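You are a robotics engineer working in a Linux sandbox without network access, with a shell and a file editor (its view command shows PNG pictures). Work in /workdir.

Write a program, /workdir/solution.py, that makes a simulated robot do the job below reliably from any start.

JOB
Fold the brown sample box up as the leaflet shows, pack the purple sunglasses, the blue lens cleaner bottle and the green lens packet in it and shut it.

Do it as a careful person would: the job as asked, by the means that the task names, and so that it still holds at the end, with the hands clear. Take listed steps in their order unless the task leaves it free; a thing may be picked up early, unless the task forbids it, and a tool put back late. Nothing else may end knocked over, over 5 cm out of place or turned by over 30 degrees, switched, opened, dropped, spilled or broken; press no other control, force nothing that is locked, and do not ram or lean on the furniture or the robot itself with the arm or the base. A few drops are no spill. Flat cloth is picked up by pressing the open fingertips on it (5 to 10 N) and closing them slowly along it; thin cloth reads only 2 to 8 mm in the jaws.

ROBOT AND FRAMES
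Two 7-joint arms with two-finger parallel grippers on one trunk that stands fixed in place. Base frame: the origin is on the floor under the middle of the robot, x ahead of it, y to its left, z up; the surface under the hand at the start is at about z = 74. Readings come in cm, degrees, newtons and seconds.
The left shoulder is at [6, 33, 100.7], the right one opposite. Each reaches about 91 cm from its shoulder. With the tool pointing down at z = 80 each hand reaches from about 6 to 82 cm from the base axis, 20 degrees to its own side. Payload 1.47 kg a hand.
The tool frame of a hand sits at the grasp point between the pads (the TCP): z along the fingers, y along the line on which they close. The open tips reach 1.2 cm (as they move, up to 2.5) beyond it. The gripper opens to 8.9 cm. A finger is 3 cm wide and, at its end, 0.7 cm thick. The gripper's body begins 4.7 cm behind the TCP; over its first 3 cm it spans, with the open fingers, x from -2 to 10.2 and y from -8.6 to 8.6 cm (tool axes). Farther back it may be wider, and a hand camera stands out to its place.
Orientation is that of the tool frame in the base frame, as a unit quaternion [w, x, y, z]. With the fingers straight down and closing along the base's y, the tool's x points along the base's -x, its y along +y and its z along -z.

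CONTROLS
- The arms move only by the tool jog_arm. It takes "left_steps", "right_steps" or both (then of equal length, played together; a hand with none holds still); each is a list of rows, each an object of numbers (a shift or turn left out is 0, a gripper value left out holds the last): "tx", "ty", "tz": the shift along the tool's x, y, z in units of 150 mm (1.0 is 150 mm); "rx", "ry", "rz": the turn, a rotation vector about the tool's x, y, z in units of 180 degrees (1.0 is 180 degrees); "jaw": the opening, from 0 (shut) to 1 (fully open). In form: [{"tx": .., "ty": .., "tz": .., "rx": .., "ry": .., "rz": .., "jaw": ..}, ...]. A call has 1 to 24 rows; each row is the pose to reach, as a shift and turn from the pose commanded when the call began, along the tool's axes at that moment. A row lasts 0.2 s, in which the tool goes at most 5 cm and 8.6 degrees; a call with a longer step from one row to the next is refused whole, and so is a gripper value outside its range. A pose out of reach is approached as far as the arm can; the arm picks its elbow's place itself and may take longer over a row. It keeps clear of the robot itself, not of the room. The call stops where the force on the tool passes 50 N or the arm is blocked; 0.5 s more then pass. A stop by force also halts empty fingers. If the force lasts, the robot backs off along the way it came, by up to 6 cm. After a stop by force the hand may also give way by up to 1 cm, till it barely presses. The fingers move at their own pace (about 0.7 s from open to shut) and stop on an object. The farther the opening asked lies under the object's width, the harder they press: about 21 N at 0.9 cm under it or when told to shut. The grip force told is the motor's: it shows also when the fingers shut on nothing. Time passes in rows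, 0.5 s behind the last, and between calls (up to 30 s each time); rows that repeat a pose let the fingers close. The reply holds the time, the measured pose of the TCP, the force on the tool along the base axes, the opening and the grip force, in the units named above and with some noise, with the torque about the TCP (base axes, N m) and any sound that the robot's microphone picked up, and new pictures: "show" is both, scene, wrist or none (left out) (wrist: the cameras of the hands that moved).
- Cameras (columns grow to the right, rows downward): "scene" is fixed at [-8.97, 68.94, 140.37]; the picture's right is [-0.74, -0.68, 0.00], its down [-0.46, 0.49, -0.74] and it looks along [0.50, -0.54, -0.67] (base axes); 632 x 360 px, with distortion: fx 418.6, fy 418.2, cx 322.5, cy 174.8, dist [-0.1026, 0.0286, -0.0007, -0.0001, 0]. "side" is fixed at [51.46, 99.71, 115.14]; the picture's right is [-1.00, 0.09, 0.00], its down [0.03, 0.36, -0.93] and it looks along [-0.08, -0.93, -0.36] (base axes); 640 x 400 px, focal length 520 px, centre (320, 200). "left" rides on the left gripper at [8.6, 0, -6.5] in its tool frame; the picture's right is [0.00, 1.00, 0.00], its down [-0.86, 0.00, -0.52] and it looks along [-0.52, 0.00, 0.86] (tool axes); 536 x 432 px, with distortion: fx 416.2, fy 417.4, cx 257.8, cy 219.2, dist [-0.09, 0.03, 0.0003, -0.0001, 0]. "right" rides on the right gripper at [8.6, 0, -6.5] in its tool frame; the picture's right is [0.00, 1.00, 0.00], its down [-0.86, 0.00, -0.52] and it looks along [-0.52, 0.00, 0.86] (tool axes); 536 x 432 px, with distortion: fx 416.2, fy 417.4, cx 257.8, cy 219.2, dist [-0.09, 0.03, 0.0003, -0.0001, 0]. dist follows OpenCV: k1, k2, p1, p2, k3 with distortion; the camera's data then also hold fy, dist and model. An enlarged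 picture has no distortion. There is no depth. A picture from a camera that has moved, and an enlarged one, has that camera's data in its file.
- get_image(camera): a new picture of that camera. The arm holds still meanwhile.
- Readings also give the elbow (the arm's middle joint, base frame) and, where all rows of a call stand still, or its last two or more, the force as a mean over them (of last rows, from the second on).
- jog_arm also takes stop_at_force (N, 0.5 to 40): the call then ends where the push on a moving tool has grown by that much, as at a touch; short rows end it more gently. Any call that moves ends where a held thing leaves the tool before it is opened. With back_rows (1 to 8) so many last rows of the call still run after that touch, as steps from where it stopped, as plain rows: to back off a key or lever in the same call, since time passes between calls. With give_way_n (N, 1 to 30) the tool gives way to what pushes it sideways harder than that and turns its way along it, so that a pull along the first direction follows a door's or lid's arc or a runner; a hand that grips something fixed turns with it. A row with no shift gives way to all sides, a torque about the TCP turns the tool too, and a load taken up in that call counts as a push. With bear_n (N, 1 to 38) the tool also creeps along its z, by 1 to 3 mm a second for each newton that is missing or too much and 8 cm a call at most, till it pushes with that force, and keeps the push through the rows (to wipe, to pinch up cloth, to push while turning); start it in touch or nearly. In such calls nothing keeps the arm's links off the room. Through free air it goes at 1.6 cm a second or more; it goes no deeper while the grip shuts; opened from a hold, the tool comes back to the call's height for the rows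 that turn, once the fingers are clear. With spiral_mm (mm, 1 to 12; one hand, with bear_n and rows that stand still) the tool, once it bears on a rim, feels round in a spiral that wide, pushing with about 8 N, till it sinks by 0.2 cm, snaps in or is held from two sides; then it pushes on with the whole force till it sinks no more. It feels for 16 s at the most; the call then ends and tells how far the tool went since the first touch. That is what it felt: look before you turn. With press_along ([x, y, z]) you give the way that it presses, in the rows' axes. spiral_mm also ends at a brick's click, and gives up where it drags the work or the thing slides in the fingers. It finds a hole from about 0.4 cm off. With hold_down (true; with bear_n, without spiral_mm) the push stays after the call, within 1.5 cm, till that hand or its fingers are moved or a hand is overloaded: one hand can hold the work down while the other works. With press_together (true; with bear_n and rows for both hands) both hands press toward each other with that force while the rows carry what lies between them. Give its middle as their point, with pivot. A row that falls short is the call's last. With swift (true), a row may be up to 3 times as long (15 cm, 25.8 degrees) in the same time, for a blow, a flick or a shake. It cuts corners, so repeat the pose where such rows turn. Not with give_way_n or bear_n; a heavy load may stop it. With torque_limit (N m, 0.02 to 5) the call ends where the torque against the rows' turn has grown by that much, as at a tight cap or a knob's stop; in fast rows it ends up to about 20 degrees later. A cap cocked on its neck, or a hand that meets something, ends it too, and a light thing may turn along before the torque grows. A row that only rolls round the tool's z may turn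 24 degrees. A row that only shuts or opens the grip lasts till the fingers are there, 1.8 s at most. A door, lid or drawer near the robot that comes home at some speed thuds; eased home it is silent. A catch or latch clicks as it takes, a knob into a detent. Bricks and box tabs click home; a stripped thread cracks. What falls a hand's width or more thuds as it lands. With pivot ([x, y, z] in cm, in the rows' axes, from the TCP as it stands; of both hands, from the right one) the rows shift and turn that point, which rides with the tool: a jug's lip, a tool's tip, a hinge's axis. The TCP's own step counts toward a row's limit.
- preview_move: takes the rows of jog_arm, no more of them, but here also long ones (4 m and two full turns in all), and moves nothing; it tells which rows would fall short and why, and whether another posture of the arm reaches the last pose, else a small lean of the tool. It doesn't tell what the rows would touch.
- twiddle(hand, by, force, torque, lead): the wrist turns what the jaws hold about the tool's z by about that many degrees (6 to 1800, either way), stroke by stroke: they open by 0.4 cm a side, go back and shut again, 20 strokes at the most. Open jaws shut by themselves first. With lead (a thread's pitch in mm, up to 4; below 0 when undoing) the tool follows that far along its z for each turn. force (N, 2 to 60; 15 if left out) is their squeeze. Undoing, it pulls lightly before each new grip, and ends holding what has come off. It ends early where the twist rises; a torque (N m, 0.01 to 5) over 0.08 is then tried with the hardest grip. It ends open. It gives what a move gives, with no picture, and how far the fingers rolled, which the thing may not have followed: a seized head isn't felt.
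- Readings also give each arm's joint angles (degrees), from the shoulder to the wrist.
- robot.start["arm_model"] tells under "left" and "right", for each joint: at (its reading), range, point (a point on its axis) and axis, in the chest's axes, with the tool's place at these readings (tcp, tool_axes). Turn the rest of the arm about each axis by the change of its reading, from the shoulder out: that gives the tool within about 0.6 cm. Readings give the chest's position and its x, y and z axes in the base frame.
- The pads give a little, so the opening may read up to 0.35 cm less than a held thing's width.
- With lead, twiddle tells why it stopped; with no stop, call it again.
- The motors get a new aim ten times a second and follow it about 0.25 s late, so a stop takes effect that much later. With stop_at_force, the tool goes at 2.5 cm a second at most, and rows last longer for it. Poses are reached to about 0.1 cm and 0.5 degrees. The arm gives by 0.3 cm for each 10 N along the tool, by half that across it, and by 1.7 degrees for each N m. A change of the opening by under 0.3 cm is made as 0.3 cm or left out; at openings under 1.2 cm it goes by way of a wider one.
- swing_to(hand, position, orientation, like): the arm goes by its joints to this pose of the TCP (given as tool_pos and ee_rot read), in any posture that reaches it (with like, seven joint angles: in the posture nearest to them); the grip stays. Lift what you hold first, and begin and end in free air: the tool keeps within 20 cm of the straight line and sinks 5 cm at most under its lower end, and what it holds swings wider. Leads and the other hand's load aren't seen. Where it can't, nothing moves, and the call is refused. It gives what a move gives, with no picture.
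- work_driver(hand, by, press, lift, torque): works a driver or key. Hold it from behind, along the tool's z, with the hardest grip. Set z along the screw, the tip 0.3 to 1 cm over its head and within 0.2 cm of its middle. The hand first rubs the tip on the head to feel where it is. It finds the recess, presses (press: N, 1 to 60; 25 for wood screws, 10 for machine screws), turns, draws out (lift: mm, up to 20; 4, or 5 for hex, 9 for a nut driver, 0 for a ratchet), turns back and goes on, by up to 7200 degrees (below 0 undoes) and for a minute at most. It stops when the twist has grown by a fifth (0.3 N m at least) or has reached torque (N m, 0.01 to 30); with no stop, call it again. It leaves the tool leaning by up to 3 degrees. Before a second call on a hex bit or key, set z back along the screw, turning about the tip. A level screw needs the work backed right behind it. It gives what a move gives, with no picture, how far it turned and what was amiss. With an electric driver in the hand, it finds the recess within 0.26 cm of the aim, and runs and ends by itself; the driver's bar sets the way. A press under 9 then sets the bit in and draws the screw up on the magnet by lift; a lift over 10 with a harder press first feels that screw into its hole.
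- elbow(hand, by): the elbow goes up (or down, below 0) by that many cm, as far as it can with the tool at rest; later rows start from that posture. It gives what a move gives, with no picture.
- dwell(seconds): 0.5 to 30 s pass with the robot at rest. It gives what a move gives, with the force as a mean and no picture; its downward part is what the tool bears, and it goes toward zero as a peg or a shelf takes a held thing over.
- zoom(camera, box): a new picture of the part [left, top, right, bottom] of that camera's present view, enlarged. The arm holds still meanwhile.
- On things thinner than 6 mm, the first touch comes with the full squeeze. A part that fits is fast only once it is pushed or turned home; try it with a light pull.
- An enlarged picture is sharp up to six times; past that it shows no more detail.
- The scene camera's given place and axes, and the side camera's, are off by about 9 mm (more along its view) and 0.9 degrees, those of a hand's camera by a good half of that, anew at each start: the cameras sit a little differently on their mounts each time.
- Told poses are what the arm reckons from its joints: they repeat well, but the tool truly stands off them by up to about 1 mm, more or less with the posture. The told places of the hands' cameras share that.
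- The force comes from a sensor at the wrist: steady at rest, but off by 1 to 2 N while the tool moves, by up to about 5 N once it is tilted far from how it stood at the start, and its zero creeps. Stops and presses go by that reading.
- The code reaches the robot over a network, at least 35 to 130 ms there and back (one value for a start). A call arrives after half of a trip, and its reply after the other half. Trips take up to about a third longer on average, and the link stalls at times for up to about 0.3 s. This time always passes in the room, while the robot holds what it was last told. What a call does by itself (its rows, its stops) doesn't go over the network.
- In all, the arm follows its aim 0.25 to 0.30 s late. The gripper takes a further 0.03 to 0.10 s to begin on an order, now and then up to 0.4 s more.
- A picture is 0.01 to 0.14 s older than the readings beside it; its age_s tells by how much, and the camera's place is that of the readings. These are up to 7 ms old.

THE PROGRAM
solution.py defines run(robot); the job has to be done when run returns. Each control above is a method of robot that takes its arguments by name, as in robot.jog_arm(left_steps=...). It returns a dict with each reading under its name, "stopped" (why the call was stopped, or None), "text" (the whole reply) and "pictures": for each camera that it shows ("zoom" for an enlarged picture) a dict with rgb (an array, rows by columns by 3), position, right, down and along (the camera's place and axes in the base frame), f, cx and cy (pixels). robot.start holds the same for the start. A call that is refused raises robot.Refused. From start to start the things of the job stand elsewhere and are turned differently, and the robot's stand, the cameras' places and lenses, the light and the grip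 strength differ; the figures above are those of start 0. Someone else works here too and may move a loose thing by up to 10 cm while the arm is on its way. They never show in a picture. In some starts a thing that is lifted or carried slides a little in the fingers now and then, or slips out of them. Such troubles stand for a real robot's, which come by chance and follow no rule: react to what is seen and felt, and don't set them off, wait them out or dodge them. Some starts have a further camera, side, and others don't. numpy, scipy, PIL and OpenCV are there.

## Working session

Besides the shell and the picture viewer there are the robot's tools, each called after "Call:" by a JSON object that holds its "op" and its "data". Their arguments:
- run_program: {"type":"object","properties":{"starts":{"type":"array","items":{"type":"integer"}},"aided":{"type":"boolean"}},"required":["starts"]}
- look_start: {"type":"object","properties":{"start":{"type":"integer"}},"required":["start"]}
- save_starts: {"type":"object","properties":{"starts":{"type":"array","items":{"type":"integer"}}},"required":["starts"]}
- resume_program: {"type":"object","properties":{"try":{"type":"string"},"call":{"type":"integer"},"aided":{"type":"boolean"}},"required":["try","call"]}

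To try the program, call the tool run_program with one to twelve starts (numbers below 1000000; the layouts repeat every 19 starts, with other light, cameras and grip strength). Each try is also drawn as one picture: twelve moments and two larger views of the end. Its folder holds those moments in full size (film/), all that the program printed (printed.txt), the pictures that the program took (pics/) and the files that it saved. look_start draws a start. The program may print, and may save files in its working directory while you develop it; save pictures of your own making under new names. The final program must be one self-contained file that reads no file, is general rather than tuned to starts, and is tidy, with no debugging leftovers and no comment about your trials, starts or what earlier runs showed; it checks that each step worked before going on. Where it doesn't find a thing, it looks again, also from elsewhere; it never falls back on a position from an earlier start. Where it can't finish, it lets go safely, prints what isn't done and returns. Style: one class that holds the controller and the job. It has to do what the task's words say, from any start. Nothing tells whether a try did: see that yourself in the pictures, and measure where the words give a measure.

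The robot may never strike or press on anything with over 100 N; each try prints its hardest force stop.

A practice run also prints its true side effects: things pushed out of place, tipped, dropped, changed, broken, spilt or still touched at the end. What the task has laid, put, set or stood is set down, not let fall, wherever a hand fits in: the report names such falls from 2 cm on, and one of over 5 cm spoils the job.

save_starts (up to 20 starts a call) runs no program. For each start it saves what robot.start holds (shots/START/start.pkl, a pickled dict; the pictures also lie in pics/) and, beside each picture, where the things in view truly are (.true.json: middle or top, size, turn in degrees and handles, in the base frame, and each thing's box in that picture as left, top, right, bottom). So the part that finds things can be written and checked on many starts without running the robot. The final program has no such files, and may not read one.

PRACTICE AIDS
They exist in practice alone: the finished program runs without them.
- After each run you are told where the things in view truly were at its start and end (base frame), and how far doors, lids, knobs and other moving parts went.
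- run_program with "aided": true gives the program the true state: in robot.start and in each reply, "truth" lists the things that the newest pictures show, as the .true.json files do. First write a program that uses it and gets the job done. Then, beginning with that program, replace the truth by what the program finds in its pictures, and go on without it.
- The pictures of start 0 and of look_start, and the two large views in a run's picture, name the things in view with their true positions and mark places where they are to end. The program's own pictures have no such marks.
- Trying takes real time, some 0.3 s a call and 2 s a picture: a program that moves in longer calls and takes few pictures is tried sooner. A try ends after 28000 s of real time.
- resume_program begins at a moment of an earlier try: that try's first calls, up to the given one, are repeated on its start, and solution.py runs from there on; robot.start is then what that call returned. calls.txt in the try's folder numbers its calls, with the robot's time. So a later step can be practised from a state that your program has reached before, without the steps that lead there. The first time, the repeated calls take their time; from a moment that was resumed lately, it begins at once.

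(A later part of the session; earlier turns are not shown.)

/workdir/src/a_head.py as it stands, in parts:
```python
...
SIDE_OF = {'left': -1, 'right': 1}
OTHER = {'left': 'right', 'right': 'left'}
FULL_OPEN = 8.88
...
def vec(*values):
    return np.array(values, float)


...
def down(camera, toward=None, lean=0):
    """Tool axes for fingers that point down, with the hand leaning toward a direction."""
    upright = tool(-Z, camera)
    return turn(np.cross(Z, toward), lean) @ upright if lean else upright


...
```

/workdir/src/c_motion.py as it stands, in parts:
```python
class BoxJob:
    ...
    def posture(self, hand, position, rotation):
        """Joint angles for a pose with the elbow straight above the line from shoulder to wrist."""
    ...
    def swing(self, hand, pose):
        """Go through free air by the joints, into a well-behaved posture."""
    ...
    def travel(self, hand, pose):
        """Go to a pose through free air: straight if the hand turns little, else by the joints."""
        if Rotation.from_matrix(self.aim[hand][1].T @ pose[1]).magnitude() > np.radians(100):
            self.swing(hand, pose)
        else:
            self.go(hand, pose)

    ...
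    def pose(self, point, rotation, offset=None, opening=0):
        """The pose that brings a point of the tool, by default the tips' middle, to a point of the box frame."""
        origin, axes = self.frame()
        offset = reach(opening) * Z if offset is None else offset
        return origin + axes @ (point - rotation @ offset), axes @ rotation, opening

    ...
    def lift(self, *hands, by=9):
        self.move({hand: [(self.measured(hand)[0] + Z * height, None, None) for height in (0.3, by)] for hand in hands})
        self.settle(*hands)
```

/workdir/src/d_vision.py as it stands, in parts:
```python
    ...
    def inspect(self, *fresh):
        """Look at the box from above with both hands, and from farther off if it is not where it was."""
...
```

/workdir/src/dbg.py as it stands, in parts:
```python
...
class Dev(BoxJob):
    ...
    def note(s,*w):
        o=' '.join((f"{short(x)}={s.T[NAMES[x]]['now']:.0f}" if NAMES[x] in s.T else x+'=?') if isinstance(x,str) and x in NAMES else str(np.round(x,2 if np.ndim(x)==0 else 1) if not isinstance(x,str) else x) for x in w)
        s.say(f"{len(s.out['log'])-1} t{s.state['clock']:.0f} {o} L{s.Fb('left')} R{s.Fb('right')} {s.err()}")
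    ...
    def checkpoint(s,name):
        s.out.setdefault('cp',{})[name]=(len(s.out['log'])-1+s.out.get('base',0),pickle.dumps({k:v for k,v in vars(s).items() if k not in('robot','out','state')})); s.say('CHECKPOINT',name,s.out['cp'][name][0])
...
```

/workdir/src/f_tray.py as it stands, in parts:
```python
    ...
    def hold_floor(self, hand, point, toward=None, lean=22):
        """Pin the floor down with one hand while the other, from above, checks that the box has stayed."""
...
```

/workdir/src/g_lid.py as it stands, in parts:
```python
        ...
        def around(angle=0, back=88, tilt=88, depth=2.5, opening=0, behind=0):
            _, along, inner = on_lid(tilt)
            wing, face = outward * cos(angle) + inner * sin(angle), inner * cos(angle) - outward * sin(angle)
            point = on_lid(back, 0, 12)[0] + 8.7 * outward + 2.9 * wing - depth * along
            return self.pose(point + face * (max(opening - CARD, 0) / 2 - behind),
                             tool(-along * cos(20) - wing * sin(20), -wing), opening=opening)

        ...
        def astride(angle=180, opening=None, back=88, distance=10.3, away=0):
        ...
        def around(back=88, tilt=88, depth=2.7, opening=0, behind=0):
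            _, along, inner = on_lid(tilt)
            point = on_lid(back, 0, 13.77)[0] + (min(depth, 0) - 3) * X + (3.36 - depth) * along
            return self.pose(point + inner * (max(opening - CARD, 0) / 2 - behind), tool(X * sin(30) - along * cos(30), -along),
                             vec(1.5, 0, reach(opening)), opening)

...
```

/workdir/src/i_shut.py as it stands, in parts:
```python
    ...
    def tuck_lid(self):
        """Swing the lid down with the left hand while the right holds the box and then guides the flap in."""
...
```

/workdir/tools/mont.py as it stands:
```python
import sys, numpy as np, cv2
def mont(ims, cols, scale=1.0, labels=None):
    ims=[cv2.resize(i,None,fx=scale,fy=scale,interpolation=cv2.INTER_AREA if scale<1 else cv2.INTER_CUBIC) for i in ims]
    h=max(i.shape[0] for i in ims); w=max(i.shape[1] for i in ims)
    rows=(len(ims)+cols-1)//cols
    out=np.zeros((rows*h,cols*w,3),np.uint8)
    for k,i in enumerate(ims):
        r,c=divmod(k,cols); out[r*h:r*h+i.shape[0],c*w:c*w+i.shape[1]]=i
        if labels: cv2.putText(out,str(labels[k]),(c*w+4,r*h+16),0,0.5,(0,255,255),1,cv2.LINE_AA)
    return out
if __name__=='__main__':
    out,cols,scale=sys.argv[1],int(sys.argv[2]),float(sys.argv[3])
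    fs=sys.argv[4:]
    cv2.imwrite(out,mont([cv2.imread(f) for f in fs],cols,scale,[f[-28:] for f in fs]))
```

```bash
cd /workdir && cat src/g_lid.py src/i_shut.py src/dbg.py src/t3.py src/t4.py tools/mock2.py tools/b.sh
```

```text
    # ---------------------------------------------------------------- folding the lid

    def packing_place(self):
        """Where both hands reach all of the lid and nothing is in its way."""
        return vec(max(min(39, self.room_ahead - 30.5), self.table_edge + 9.3), self.work[1] - 2, -90)

    def raise_back(self):
        """Tip the box by its front wall to get a finger under the lid, and sweep the back wall up with it."""
        wall, upright, level = vec(0, -7.08, 1.6), down(-X), tool(vec(sin(65), 0, -cos(65)), Z)

        def tipped(angle, rise=0.1):
            edge = vec(0, -7.55, 0)
            return self.pose(edge + turn(X, angle) @ (wall - edge) + rise * Z, turn(X, angle) @ upright)

        def under(angle):
            point, _, inner = on_lid(angle, 0, 9.3)
            return self.pose(point - inner * (CARD / 2 + girth(level, inner)) + vec(-9.5, 0, -1.3), level)

        self.pinch('right', wall, upright)
        self.slide('right', wall, upright, self.packing_place())
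        self.swing('left', self.pose(vec(-19, 20, 9), level))
        self.go('right', *map(tipped, (2, 6, 11, 16)))
        self.note('tipped', 'back', 'lid', self.opening('right'))
        self.go('left', *[self.pose(vec(x, 20, 2.6), level) for x in (-16, -9.5)])
        self.go('right', *map(tipped, (11, 6, 2)), tipped(0, -0.15))
        self.note('down', 'back', 'lid', 'left wing')
        self.go('left', *map(under, np.linspace(25, 93, 9)))
        self.note('swept', 'back', 'lid', 'left wing')
        self.wait(6)
        self.go('left', *map(under, np.linspace(93, 38, 6)), self.pose(vec(-18, 20, 9), level), self.pose(vec(-19, 12, 20), level))
        self.let_go('right')
        self.box.update(back=40.0, lid=3.0)

    def fold_back(self):
        for _ in range(3):
            self.raise_back()
            self.inspect('back')
            if self.box['back'] > 28:
                return
        raise RuntimeError('the back wall could not be raised')

    def bend_wing(self, hand):
        """Stand the lid up by a wing, pinch the wing and turn it in past square."""
        outward, rest = SIDE_OF[hand] * X, min(self.box['back'], 38)

        def around(angle=0, back=88, tilt=88, depth=2.5, opening=0, behind=0):
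            _, along, inner = on_lid(tilt)
            wing, face = outward * cos(angle) + inner * sin(angle), inner * cos(angle) - outward * sin(angle)
            point = on_lid(back, 0, 12)[0] + 8.7 * outward + 2.9 * wing - depth * along
            return self.pose(point + face * (max(opening - CARD, 0) / 2 - behind),
                             tool(-along * cos(20) - wing * sin(20), -wing), opening=opening)

        self.swing(hand, around(0, rest, 65, -5, 8))
        self.go(hand, around(0, rest, 65, 3.6, 8),
                *[around(0, back, np.interp(back, [38, 80], [65, 88]), np.interp(back, [45, 88], [4.2, 2.5]), 8)
                  for back in np.linspace(rest + 8, 88, 6)],
                *[around(opening=opening) for opening in (6.5, 5, 3.5, 2, 0, 0)])
        self.note('pinched', 'back', 'lid', f'{hand} wing', self.opening(hand))
        self.go(hand, *map(around, (3, 8, 15, 30, 45, 60, 75, 90, 105, 118, 100, 80, 60)))
        self.go(hand, *[around(60, depth=depth, opening=4, behind=1.85) for depth in (2.5, 2.5, -7)])
        self.note('bent', 'back', 'lid', f'{hand} wing')
        self.box[f'{hand} wing'] = 60.0

    def crease_wing(self, hand):
        """Squeeze a bent wing flat against the lid, so that it stays turned in past square."""
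        outward, rest = SIDE_OF[hand] * X, min(self.box['back'], 38) - 8

        def astride(angle=180, opening=None, back=88, distance=10.3, away=0):
            half = (180 - angle) / 2
            _, along, inner = on_lid(np.interp(back, [rest, 80], [rest + 28, 88]))
            across, ridge = outward * sin(half) + inner * cos(half), outward * cos(half) - inner * sin(half)
            opening = 5.2 * sin(half) + CARD * cos(half) if opening is None else opening
            point, upward, _ = on_lid(back, 0, distance)
            point += 6.1 * outward + away * (outward + upward) - inner * CARD / 2 + across * opening / 2
            return self.pose(point, tool(-along * cos(25) - ridge * sin(25), -ridge), vec(1.5, 0, reach(opening)), opening)

        position, rotation, opening = astride(180, 8, rest, 8.8, 7)
        self.swing(hand, (position + 4 * Z, rotation, opening))
        self.go(hand, (position, rotation, opening),
                *[astride(180, 8, back, np.interp(back, [40, 88], [8.8, 10.3])) for back in np.linspace(rest, 88, 8)])
        self.go(hand, *[astride(*values) for values in ((130, 8), (80, 7.5), (50, 7), (42, 6), (42, 5.2))],
                *map(astride, (*range(50, 171, 10), 178, 178)))
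        self.note('creased', 'back', 'lid', f'{hand} wing', self.opening(hand))
        self.wait(5)
        self.go(hand, *[astride(180, opening) for opening in (2, 3.5, 5, 6.5)],
                *[astride(180, 6.5, back) for back in (75, 60, 45, rest)], astride(180, 6.5, rest, away=6))
        self.lift(hand, by=6)
        self.box[f'{hand} wing'] = 100.0

    def bend_flap(self):
        """Stand the lid up by its flap, pinch the flap and bend it about half way, as it is to be tucked in."""
        rest = min(self.box['back'], 38) - 8

        def around(back=88, tilt=88, depth=2.7, opening=0, behind=0):
            _, along, inner = on_lid(tilt)
            point = on_lid(back, 0, 13.77)[0] + (min(depth, 0) - 3) * X + (3.36 - depth) * along
            return self.pose(point + inner * (max(opening - CARD, 0) / 2 - behind), tool(X * sin(30) - along * cos(30), -along),
                             vec(1.5, 0, reach(opening)), opening)

        self.swing('left', around(rest + 8, rest + 32, -4, 8))
        self.go('left', around(rest, rest + 28, -1, 8, 1.5), around(rest, rest + 28, 3.6, 8),
                *[around(back, np.interp(back, [rest, 80], [rest + 28, 88]), np.interp(back, [40, 88], [4, 2.7]), 8)
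                  for back in np.linspace(rest + 8, 88, 7)],
                *[around(opening=opening) for opening in (6.5, 5, 3.5, 2, 0, 0)])
        self.note('pinched', 'back', 'lid', 'flap', self.opening('left'))
        self.go('left', *[around(88 - 53 * part, 88 + 50 * part) for part in (0.03, 0.08, 0.15, 0.3, 0.45, 0.6, 0.7, 0.8, 0.9, 1)])
        self.note('bent', 'back', 'lid', 'flap')
        self.go('left', around(40, 90))
        self.go('left', *[around(40, 90, depth, 4, 1.85) for depth in (2.7, 2.7, -7)])
        self.box['flap'] = 50.0

    def fold_lid(self):
        for hand in ('right', 'left'):
            name = f'{hand} wing'
            for _ in range(4):
                self.hold_floor(OTHER[hand], vec(-2.5 * SIDE_OF[hand], -1, 0))
                if self.box[name] < 35:
                    self.bend_wing(hand)
                self.crease_wing(hand)
                self.lift(OTHER[hand], by=14)
                self.inspect(name)
                if self.box[name] > 85:
                    break
            else:
                raise RuntimeError(f'the {name} of the lid is not folded in')
        for _ in range(3):
            self.hold_floor('right', vec(2.5, -1, 0))
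            self.bend_flap()
            self.lift('right', by=14)
            self.inspect('flap')
            if self.box['flap'] > 30:
                return
        raise RuntimeError("the lid's flap is not folded in")

    # ---------------------------------------------------------------- shutting

    def behind_lid(self, back, lid, distance, x, slope, lean, opening, gap=0):
        """The left hand with its nearer finger against the outside of the lid and the other behind the back wall."""
        upward = vec(0, cos(slope), sin(slope))
        rotation = tool(X * sin(lean) - upward * cos(lean), upward)
        near = np.sign(rotation[:, 1] @ np.cross(X, upward))
        point, along, inner = on_lid(back, lid, distance)
        finger = FINGER * (1, near, 1) @ rotation.T
        finger = finger[finger[:, 0] + x > -8.85]
        heights = finger @ inner
        contact = np.average(finger @ along, weights=np.exp(4 * heights))
        return self.pose(point + x * X - inner * (heights.max() + CARD / 2 + gap) - along * contact, rotation,
                         vec(0, near * opening / 2, reach(opening)), opening)

    def tuck_lid(self):
        """Swing the lid down with the left hand while the right holds the box and then guides the flap in."""
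        def rim(y, z):
            return self.pose(vec(1, y, z), down(-Y, -Y, 33), vec(-0.3, 0, reach(4)), 4)

        def guide(y, z):
            return self.pose(vec(1, y, z), down(-Y), vec(-1.5, 0, reach(4)), 4)

        def clamp(lid, slope, opening=7.6, gap=0):
            return self.behind_lid(90.5, lid, 6.5, 1, slope, 48, opening, gap)

        names = 'back', 'lid', 'flap', 'left wing', 'right wing'
        rest = min(self.box['back'], 38) - 12
        self.swing('right', rim(-9.5, 13))
        self.go('right', rim(-7.55, 6.3), rim(-7.55, 5.3))
        self.go('right', *[rim(-7.55, 4.73)] * 2, step=0.3)
        self.bear('right', 15)
        position, rotation, _ = self.behind_lid(rest, 0, 7, -5.5, 90, 62, 0)
        aside = self.frame()[1] @ -X
        self.swing('left', (position + 10 * aside + 5 * Z, rotation, 0))
        self.go('left', (position + 7 * aside, None, None), (position, None, None),
                *[self.behind_lid(back, 0, distance, -5.5, 90, 62, 0) for back, distance in np.linspace((rest + 7, 7), (90, 8), 7)])
        self.note('up', *names)
        self.go('left', *[self.behind_lid(91, *values) for values in (
            (10, 8, -5.5, 84, 61, 0), (18, 8, -5.5, 74, 60, 0), (24, 7.8, -5, 64, 57, 0), (30, 7.5, -4, 58, 54, 0),
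            (34, 7.2, -2.5, 55, 50, 0), (38, 7, -1, 55, 48, 0), (40, 6.8, 0, 50, 48, 2), (42, 6.6, 0.5, 48, 48, 4),
            (44, 6.5, 1, 47, 48, 6), (46, 6.5, 1, 47, 48, 7.6))], clamp(52, 50), clamp(57, 52), clamp(61, 54))
        self.note('61', *names)
        self.go('right', rim(-7.55, 5.4), rim(-10.5, 5.8))
        self.settle('right')
        self.go('left', clamp(66, 55), clamp(70.5, 57))
        self.note('70', *names)
        self.go('right', guide(-10, 6.8))
        self.go('right', *[guide(*point) for point in ((-9.3, 6.6), (-8.4, 5.85), (-7.6, 5.2), (-6.8, 5.1), (-6.1, 5.1))], step=0.4)
        self.note('guided', *names)
        self.move({'left': [clamp(lid, slope, 7.4) for lid, slope in ((76, 60), (80, 63), (84, 66))],
                   'right': [guide(y, 5.1) for y in (-6.2, -6.5, -6.7)]}, step=0.2)
        self.note('84', *names)
        self.go('right', guide(-7.5, 5.2), guide(-12, 6), guide(-12, 16))
        self.go('left', *[clamp(lid, slope, 7.4) for lid, slope in ((87, 68), (90, 70), (92, 70), (92, 70))])
        self.note('pressed', *names)
        self.go('left', *[clamp(90, 70, 7.8, gap) for gap in (0.5, 1.5, 12)])
        self.note('released', *names)
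        self.box.update(back=88.0, lid=92.0, flap=87.0)


import pickle, os, sys, time, traceback
np.set_printoptions(precision=2,suppress=True,linewidth=170)
class Dev(BoxJob):
    def __init__(s,robot):
        s.out={'log':[],'pics':[]}; s.T={}; s.keep(robot.start)
        if 'left_width' not in robot.start:
            robot.start={**robot.start,**robot.dwell(seconds=0.5)}
        super().__init__(robot)
    def say(s,*a):
        with open('log.txt','a') as f: print(*a,file=f)
    def keep(s,r):
        s.out['log'].append({k:v for k,v in r.items() if k not in ('pictures','arm_model')})
        for t in r.get('truth') or []: s.T[t['name'].replace('brown sample box ','')]=dict(t,clock=r.get('clock'))
    def call(s,control,**a):
        r=super().call(control,**a); s.keep(r); s.out['log'][-1]['control']=control
        for k,p in (r.get('pictures') or {}).items(): s.out['pics'].append(dict(p,camera=k,truth=dict(s.T),n=len(s.out['log'])-1,tag=getattr(s,'tag',''),box=dict(s.box)))
        x=s.extra()
        if x and not ('stop_at_force' in a and 'changed by as much' in x) and 'bear_n' not in a and control=='jog_arm' or (control=='swing_to' and r['stopped']): s.say('   !!',len(s.out['log'])-1,x[:160])
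        return r
    def extra(s):
        return ' | '.join(l for l in s.state['text'].split('\n') if l and not l.startswith(('clock','left_','right_','chest')) and 'joints allow' not in l and 'stops so far' not in l)
    def err(s):
        b=s.T.get('brown sample box')
        if not b: return ''
        yaw=b['yaw']; l,r=s.T.get('left side'),s.T.get('right side')
        return f"e({s.box['x']-b['centre'][0]:.2f},{s.box['y']-b['centre'][1]:.2f},{wrap(s.box['yaw']-yaw):.1f})"+(f" tilt{b['tilt']}" if b['tilt'] else '')
    def Fb(s,h): return (s.frame()[1].T@s.force(h)).round(0).astype(int)
    def note(s,*w):
        o=' '.join((f"{short(x)}={s.T[NAMES[x]]['now']:.0f}" if NAMES[x] in s.T else x+'=?') if isinstance(x,str) and x in NAMES else str(np.round(x,2 if np.ndim(x)==0 else 1) if not isinstance(x,str) else x) for x in w)
        s.say(f"{len(s.out['log'])-1} t{s.state['clock']:.0f} {o} L{s.Fb('left')} R{s.Fb('right')} {s.err()}")
    def fit(s,views,spread,*a,**k):
        q=super().fit(views,spread,*a,**k)
        s.say(f"  fit#{len(s.out['pics'])-1} {q:.2f} {s.err()}",' '.join(f"{short(k)}={s.box[k]:.0f}/{s.T[NAMES[k]]['now'] if NAMES[k] in s.T else -99:.0f}" for k in spread if k in NAMES)); return q
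    def checkpoint(s,name):
        s.out.setdefault('cp',{})[name]=(len(s.out['log'])-1+s.out.get('base',0),pickle.dumps({k:v for k,v in vars(s).items() if k not in('robot','out','state')})); s.say('CHECKPOINT',name,s.out['cp'][name][0])
    def restore(s,run,name):
        import glob
        n,b=pickle.load(open(glob.glob(f'/workdir/runs/{run}/out.pkl')[0],'rb'))['cp'][name]; T=s.T; vars(s).update(pickle.loads(b)); s.T.update(T); s.out['base']=n
NAMES={'front':'front wall','rim':'wall top','inner':'inner wall','back':'back wall','lid':'lid','flap':'lid flap',**{f'{h} wing':f'{h} lid wing' for h in HANDS},**{k:k for k in PANELS if 'side' in k or 'ear' in k}}
def short(k): return ''.join(w[0] for w in k.split()) if ' ' in k else k
def run(robot):
    d=Dev(robot)
    try: main(d)
    except Exception as e: d.say(traceback.format_exc()[-600:]); print(repr(e))
    finally: pickle.dump(d.out,open('out.pkl','wb'))
def main(d):
    for st in ('lay_out','fold_sides','fold_ears','fold_front'):
        d.tag=st; getattr(d,st)(); d.checkpoint(st)
def main(d):
    d.restore('042_start3','fold_front'); self=d; d.settle(*HANDS); d.clicks=0
    def fingers(y, z, opening=0):
        return self.pose(vec(5, y - opening / 2, z), down(-X), opening=opening)
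    def tipping(angle):
        return fingers(4.5 * sin(angle) - 8 - 0.15 * cos(angle), 4.68 + 4.5 * cos(angle) + 0.15 * sin(angle))
    def lowering(angle):
        r=np.interp(angle,[10,55],[3.3,3.9])
        y = -6.75 + r * cos(angle) + 0.15 * sin(angle)
        return fingers(y, 4.65 - r * sin(angle) + 0.15 * cos(angle), 7.55 + y + np.interp(angle, [0, 30, 60], [0.6, 0.3, 0]))
    names = ('front', 'rim', 'inner', 'right side', 'right front ear')
    self.go('right', *map(tipping, (8, 15, 22, 30, 40, 50, 60, 70, 78)))
    self.go('right', *[fingers(-3.55, 5.75, opening) for opening in (1.2, 2.4, 3.6, 4.8, 4.8)])
    for part in ((0, 10, 20, 30), (40, 50), (58, 64)):
        self.go('right', *map(lowering, part))
        self.note('low', *names, self.opening('right'))
    for w,z in ((2.3,1.3),(1.9,1.45),(1.5,1.6),(1.2,1.7),(0,1.7)):
        self.go('right',*[fingers(max(w,1)-7.55,z,w or 1)[:2]+(w,)]*2)
        self.note('shut',w, *names, self.opening('right'),self.clicks)
    self.lift('left'); self.press_rim(); self.let_go('right',3.6); self.note('end',*names)
"""kinematic dry run of stages: mock2.py 'x,y[;x,y]' stage... """
import sys,pickle,glob,os
sys.path.insert(0,'/workdir/dev')
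import lib
from lib import Arm,capsules,gap,spheres,quat
from model import cloud
exec(''.join(open(f).read() for f in sorted(glob.glob('/workdir/src/[a-k]_*.py'))))
np.set_printoptions(precision=1,suppress=True,linewidth=170)
ST=pickle.load(open('/workdir/shots/7/start.pkl','rb'))
def where():
    f=sys._getframe(); o=[]
    while f:
        if f.f_code.co_filename=='<string>' and f.f_code.co_name not in('call','move','go','swing','<module>'): o.append(f'{f.f_code.co_name}:{f.f_lineno}')
        f=f.f_back
    return '<'.join(o[:2])
class Mock:
    class Refused(Exception): pass
    def __init__(s):
        s.arm={h:Arm(ST['arm_model'][h]) for h in HANDS}; s.P={'left':(vec(45,52,116),down(Y)),'right':(vec(45,-25,116),down(-Y))}
        s.q={h:s.arm[h].planar(*s.P[h])[0] for h in HANDS}; s.w={h:8.88 for h in HANDS}; s.t=0; s.n=0; s.msg={}
        s.start={**s.reply(),'arm_model':ST['arm_model']}
    def warn(s,kind,v,txt):
        k=(where(),kind)
        if k not in s.msg or v<s.msg[k][0]: s.msg[k]=(v,txt)
    def reply(s,stopped=None):
        r={'clock':s.t,'stopped':stopped,'text':'','chest position':[0,0,100.7]}; s.n+=1
        for h in s.arm: r.update({h+'_tool_pos':list(s.P[h][0]),h+'_ee_rot':quat(s.P[h][1]),h+'_contact_force':[0,0,0],h+'_width':s.w[h],h+'_grasp_force':0,h+'_joint angles':list(s.q[h])})
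        return r
    def check(s):
        C={h:capsules(s.arm[h],s.q[h],s.w[h]) for h in HANDS}
        g=gap(C['left'],C['right'])
        if g[0]<2: s.warn('gap',g[0],g)
        for h in HANDS:
            sh=s.arm[OTHER[h]].pt[0]; g=gap(C[h],[('ped',vec(sh[0],sh[1],70),vec(sh[0],sh[1],102),8.0)])
            if g[0]<3: s.warn('ped',g[0],(h,g))
            a,r,n=spheres(C[h]); v=a[:,1]-r
            if v.min()<-45.3: s.warn('wall',v.min(),(round(v.min(),1),n[v.argmin()]))
            v=getattr(s,'far',99)+0.4*(a[:,2]-74)-a[:,0]-r*1.08+np.maximum(a[:,2]-r-97,0)*9
            if v.min()<2: s.warn('leaflet',v.min(),(h,round(v.min(),1),n[v.argmin()]))
            v=a[:,2]-r+np.where(n=='f',9,0)
            if v.min()<75: s.warn('table',v.min(),(h,round(v.min()-74,1),n[v.argmin()]))
            m=np.minimum(s.q[h]-s.arm[h].rng[:,0],s.arm[h].rng[:,1]-s.q[h])
            if m.min()<4: s.warn('limit',m.min(),(h,s.q[h].round()))
    def jog_arm(s,left_steps=None,right_steps=None,**k):
        S={h:r for h,r in (('left',left_steps),('right',right_steps)) if r}; P0=dict(s.P); n=len(next(iter(S.values()))); assert n<=24
        if 'stop_at_force' in k: n=max(1,n//2)
        for i in range(n):
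            for h in S:
                r=S[h][i]; p=P0[h][0]+P0[h][1]@vec(*[r.get(a,0) for a in ('tx','ty','tz')])*15; R=P0[h][1]@Rotation.from_rotvec(vec(*[r.get(a,0) for a in ('rx','ry','rz')])*np.pi).as_matrix()
                assert np.linalg.norm(p-s.P[h][0])<5.01
                s.P[h]=(p,R); s.q[h],e=s.arm[h].ik(p,R,s.q[h])
                if e>0.1: s.warn('short',-e,(h,s.q[h].round(0),round(e,1)))
                if 'jaw' in r: s.w[h]=r['jaw']*8.88
            s.t+=0.2; s.check()
        s.t+=0.6; return s.reply('touch' if 'stop_at_force' in k else None)
    def swing_to(s,hand,position,orientation,like=None):
        s.P[hand]=(vec(*position),lib.unquat(orientation)); q0=s.q[hand]; q,e=s.arm[hand].ik(*s.P[hand],like); s.t+=4
        if e>0.1: s.warn('swing short',-e,(hand,q.round(0),round(e,1)))
        for t in np.linspace(0,1,15): s.q[hand]=q0+(q-q0)*t; s.check()
        return s.reply()
    def dwell(s,seconds): s.t+=seconds; return s.reply()
class Dry(BoxJob):
    def look(s,h): return None
    def fit(s,*a,**k): return 1
    def track(s,*a,**k): return True
    def covered(s,*a): return 1
    def felt(s,h,z): return vec(SIDE_OF[h]*10,0,10)
if os.path.exists('/workdir/tools/stubs.py'): exec(open('/workdir/tools/stubs.py').read())
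if __name__=='__main__':
    for xy in sys.argv[1].split(';'):
        m=Mock(); d=Dry(m); x,y=map(float,xy.split(',')); d.box.update(x=x,y=y); d.table_edge=x-16.6; d.work=vec(x,y,-90); d.room_ahead=67 if (x,y)==(36,15) else 99; m.far=d.room_ahead
        for st in sys.argv[2:]: exec(st if '(' in st else f'd.{st}()')
        print('==',xy,m.n,'calls',round(m.t),'s')
        for k,v in m.msg.items(): print('  ',*k,v[1])
#!/bin/bash
cd /workdir; cat src/[a-k]_*.py src/dbg.py src/$1.py > solution.py; python3 -m py_compile solution.py
```

```bash
cd /workdir; cat tools/off.py tools/pics.py
```

```text
"""offline helpers"""
import pickle,glob,sys,time
sys.path.insert(0,'/workdir/tools'); from mont import mont
exec(''.join(open(f).read() for f in sorted(glob.glob('/workdir/src/[a-k]_*.py'))))
np.set_printoptions(precision=2,suppress=True,linewidth=170)
def runs(g): return sorted(glob.glob('/workdir/runs/'+g),key=lambda s:(s.split('/')[-1][:3],int(s.split('start')[-1])))
class Off(BoxJob):
    def __init__(s,run):
        s.o=pickle.load(open(run+'/out.pkl','rb')); s.n=int(run.split('start')[-1])
        class R: start=pickle.load(open(f'/workdir/shots/{s.n%19}/start.pkl','rb'))
        super().__init__(R)
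    def view(s,i):
        p=s.o['pics'][i]; s.call=lambda *a,**k:{'pictures':{p['camera']:p}}; v=s.look(p['camera']); v['truth']=p['truth']; return v
    def overlay(s,v,search=3,k=2):
        im=cv2.resize(np.clip(v['rgb'],0,255).astype(np.uint8)[:,:,::-1],None,fx=k,fy=k,interpolation=cv2.INTER_CUBIC)
        P=lambda q:tuple(int(round((c+0.5)*k-0.5)) for c in q)
        for q in s.outline(v)[2]: cv2.circle(im,P(q),1,(0,0,255),-1)
        m=s.match_edges(v,search)
        if m:
            for q in m['targets']: cv2.circle(im,P(q),1,(255,0,0),-1)
        return im
def save(ims,cols,scale=1,labels=None): cv2.imwrite('/workdir/tmp/v.png',mont(ims,cols,scale,labels))
"""pics.py RUNGLOB cols scale [regex on 'camera:tag'] [slice]"""
import sys,pickle,cv2,glob,re
sys.path.insert(0,'/workdir/tools')
from mont import mont
ims=[];ls=[]
for run in sorted(glob.glob(f'/workdir/runs/{sys.argv[1]}'),key=lambda s:int(s.split('start')[-1])):
    o=pickle.load(open(run+'/out.pkl','rb'))
    for i,p in enumerate(o['pics']):
        l=f"{run.split('start')[-1]}#{i} {p['camera']}:{p['tag']}"
        if re.search(sys.argv[4] if len(sys.argv)>4 else '.',l): ims.append(p['rgb'][:,:,::-1].copy()); ls.append(l)
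if len(sys.argv)>5: s=eval('slice('+sys.argv[5]+')'); ims=ims[s]; ls=ls[s]
cv2.imwrite('/workdir/tmp/v.png',mont(ims,int(sys.argv[2]),float(sys.argv[3]),ls)); print(len(ims))
```

```bash
cd /workdir && python3 - <<'E'
import re
p='src/c_motion.py'; s=open(p).read()
s=s.replace('''        """Go to a pose through free air: straight if the hand turns little, else by the joints."""
        if Rotation.from_matrix(self.aim[hand][1].T @ pose[1]).magnitude() > np.radians(100):
''','''        """Go to a pose through free air: straight if no joint has far to turn, else by the joints."""
        if np.abs(vec(*self.posture(hand, *pose[:2])) - self.state[hand + '_joint angles']).max() > 110:
''')
open(p,'w').write(s)
p='src/g_lid.py'; s=open(p).read()
s=s.replace("self.hold_floor(OTHER[hand], vec(-2.5 * SIDE_OF[hand], -1, 0))","self.hold_floor(OTHER[hand], vec(-2.5 * SIDE_OF[hand], -1, 0), lean=28)")
open(p,'w').write(s)
E
time python3 tools/mock2.py '36,15;36,23.5;45,15;45,24' inspect 'd.box.update(x=min(d.box["x"],d.table_edge+15.6))' fold_back fold_lid tuck_lid inspect
```

```text
== 36,15 100 calls 221 s
   travel:329<inspect:552 gap (0.7, 'cam', 'cam')
== 36,23.5 100 calls 221 s
   crease_wing:998<fold_lid:1039 swing short ('right', array([ 16.,  71.,  32.,  26.,   7.,  98., -51.]), np.float64(0.6))
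   crease_wing:998<fold_lid:1039 short ('right', array([ 15.,  72.,  39.,  25.,   1.,  98., -50.]), np.float64(0.6))
   crease_wing:999<fold_lid:1039 short ('right', array([ 16.,  76.,  39.,  23.,  -0.,  97., -51.]), np.float64(0.4))
   crease_wing:1005<fold_lid:1039 short ('right', array([ 14.,  74.,  40.,  29.,  -0.,  93., -51.]), np.float64(1.3))
   lift:359<crease_wing:1007 short ('right', array([ 13.,  69.,  42.,  29.,  -1.,  96., -48.]), np.float64(1.7))
   tuck_lid:1098 ped ('right', (2.6, 'w3', 'ped'))
   tuck_lid:1100 ped ('right', (2.6, 'w3', 'ped'))
   travel:329<inspect:552 gap (0.8, 'cam', 'cam')
== 45,15 100 calls 221 s
   lift:359<crease_wing:1007 short ('right', array([ 11.,  69.,  28.,  23.,  10., 106., -55.]), np.float64(0.3))
   travel:329<inspect:552 gap (0.7, 'cam', 'cam')
== 45,24 100 calls 221 s
   bend_wing:973<fold_lid:1038 swing short ('right', array([ 27.,  68.,   9.,  23.,  22.,  99., -53.]), np.float64(0.1))
   bend_wing:973<fold_lid:1038 short ('right', array([ 25.,  69.,  15.,  23.,  16.,  98., -52.]), np.float64(0.1))
   crease_wing:998<fold_lid:1039 swing short ('right', array([ 15.,  69.,  33.,  29.,   7.,  96., -51.]), np.float64(0.8))
   crease_wing:998<fold_lid:1039 short ('right', array([ 14.,  71.,  40.,  28.,   1.,  96., -49.]), np.float64(0.8))
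   crease_wing:999<fold_lid:1039 short ('right', array([ 16.,  76.,  39.,  23.,  -0.,  96., -51.]), np.float64(0.5))
   crease_wing:1005<fold_lid:1039 short ('right', array([ 14.,  73.,  40.,  30.,  -0.,  92., -51.]), np.float64(1.4))
   lift:359<crease_wing:1007 short ('right', array([ 13.,  69.,  42.,  30.,  -1.,  95., -48.]), np.float64(1.8))
   tuck_lid:1098 ped ('right', (2.1, 'w3', 'ped'))
   tuck_lid:1100 ped ('right', (2.1, 'w3', 'ped'))
   travel:329<inspect:552 gap (0.8, 'cam', 'cam')
real	0m9.430s
user	0m9.198s
sys	0m0.097s
```

```bash
cd /workdir && python3 - <<'E'
p='src/g_lid.py'; s=open(p).read()
s=s.replace("away * (outward + upward)","away * (outward + upward / 3)")
s=s.replace("self.swing(hand, (position + 4 * Z, rotation, opening))","self.swing(hand, (position + 7 * Z, rotation, opening))")
s=s.replace("astride(180, 6.5, rest, away=6))\n        self.lift(hand, by=6)","astride(180, 6.5, rest, away=7))\n        self.lift(hand, by=8)")
s=s.replace("self.swing(hand, around(0, rest, 65, -5, 8))","self.swing(hand, around(0, rest, 65, -4, 8))")
s=s.replace("self.work[1] - 2, -90)","self.work[1] - (2 if self.work[1] < 21 else 3), -90)")
open(p,'w').write(s)
E
time python3 tools/mock2.py '36,15;36,23.5;45,15;45,24' inspect 'd.box.update(x=min(d.box["x"],d.table_edge+15.6))' fold_back fold_lid tuck_lid inspect
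```

```text
== 36,15 100 calls 220 s
   travel:329<inspect:552 gap (0.7, 'cam', 'cam')
== 36,23.5 100 calls 220 s
   travel:329<inspect:552 gap (0.8, 'cam', 'cam')
== 45,15 100 calls 220 s
   travel:329<inspect:552 gap (0.7, 'cam', 'cam')
== 45,24 100 calls 220 s
   travel:329<inspect:552 gap (0.8, 'cam', 'cam')
real	0m9.254s
user	0m9.106s
sys	0m0.083s
```

```bash
cd /workdir && python3 - <<'E'
p='src/g_lid.py'; s=open(p).read()
s=s.replace("self.work[1] - (2 if self.work[1] < 21 else 3), -90)","self.work[1] - 3, -90)")
open(p,'w').write(s)
p='src/i_shut.py'; s=open(p).read()
s=s.replace("        self.note('released', *names)\n","        self.note('released', *names)\n        self.travel('left', self.pose(vec(-22, 4, 24), down(-X), opening=FULL_OPEN))\n")
open(p,'w').write(s)
E
time python3 tools/mock2.py '36,15;36,23.5;45,15;45,24' inspect 'd.box.update(x=min(d.box["x"],d.table_edge+15.6))' fold_back fold_lid tuck_lid inspect
cat > src/t3.py <<'E'
def main(d):
    for st in ('lay_out','fold_sides','fold_ears','fold_front','fold_back','fold_lid'):
        d.tag=st; getattr(d,st)(); d.checkpoint(st)
    d.tag='shut'; d.tuck_lid(); d.inspect('back','lid'); d.checkpoint('shut')
E
tools/b.sh t3
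```

```text
== 36,15 101 calls 221 s
== 36,23.5 101 calls 221 s
== 45,15 101 calls 221 s
== 45,24 101 calls 221 s
real	0m8.725s
user	0m8.682s
sys	0m0.055s
```

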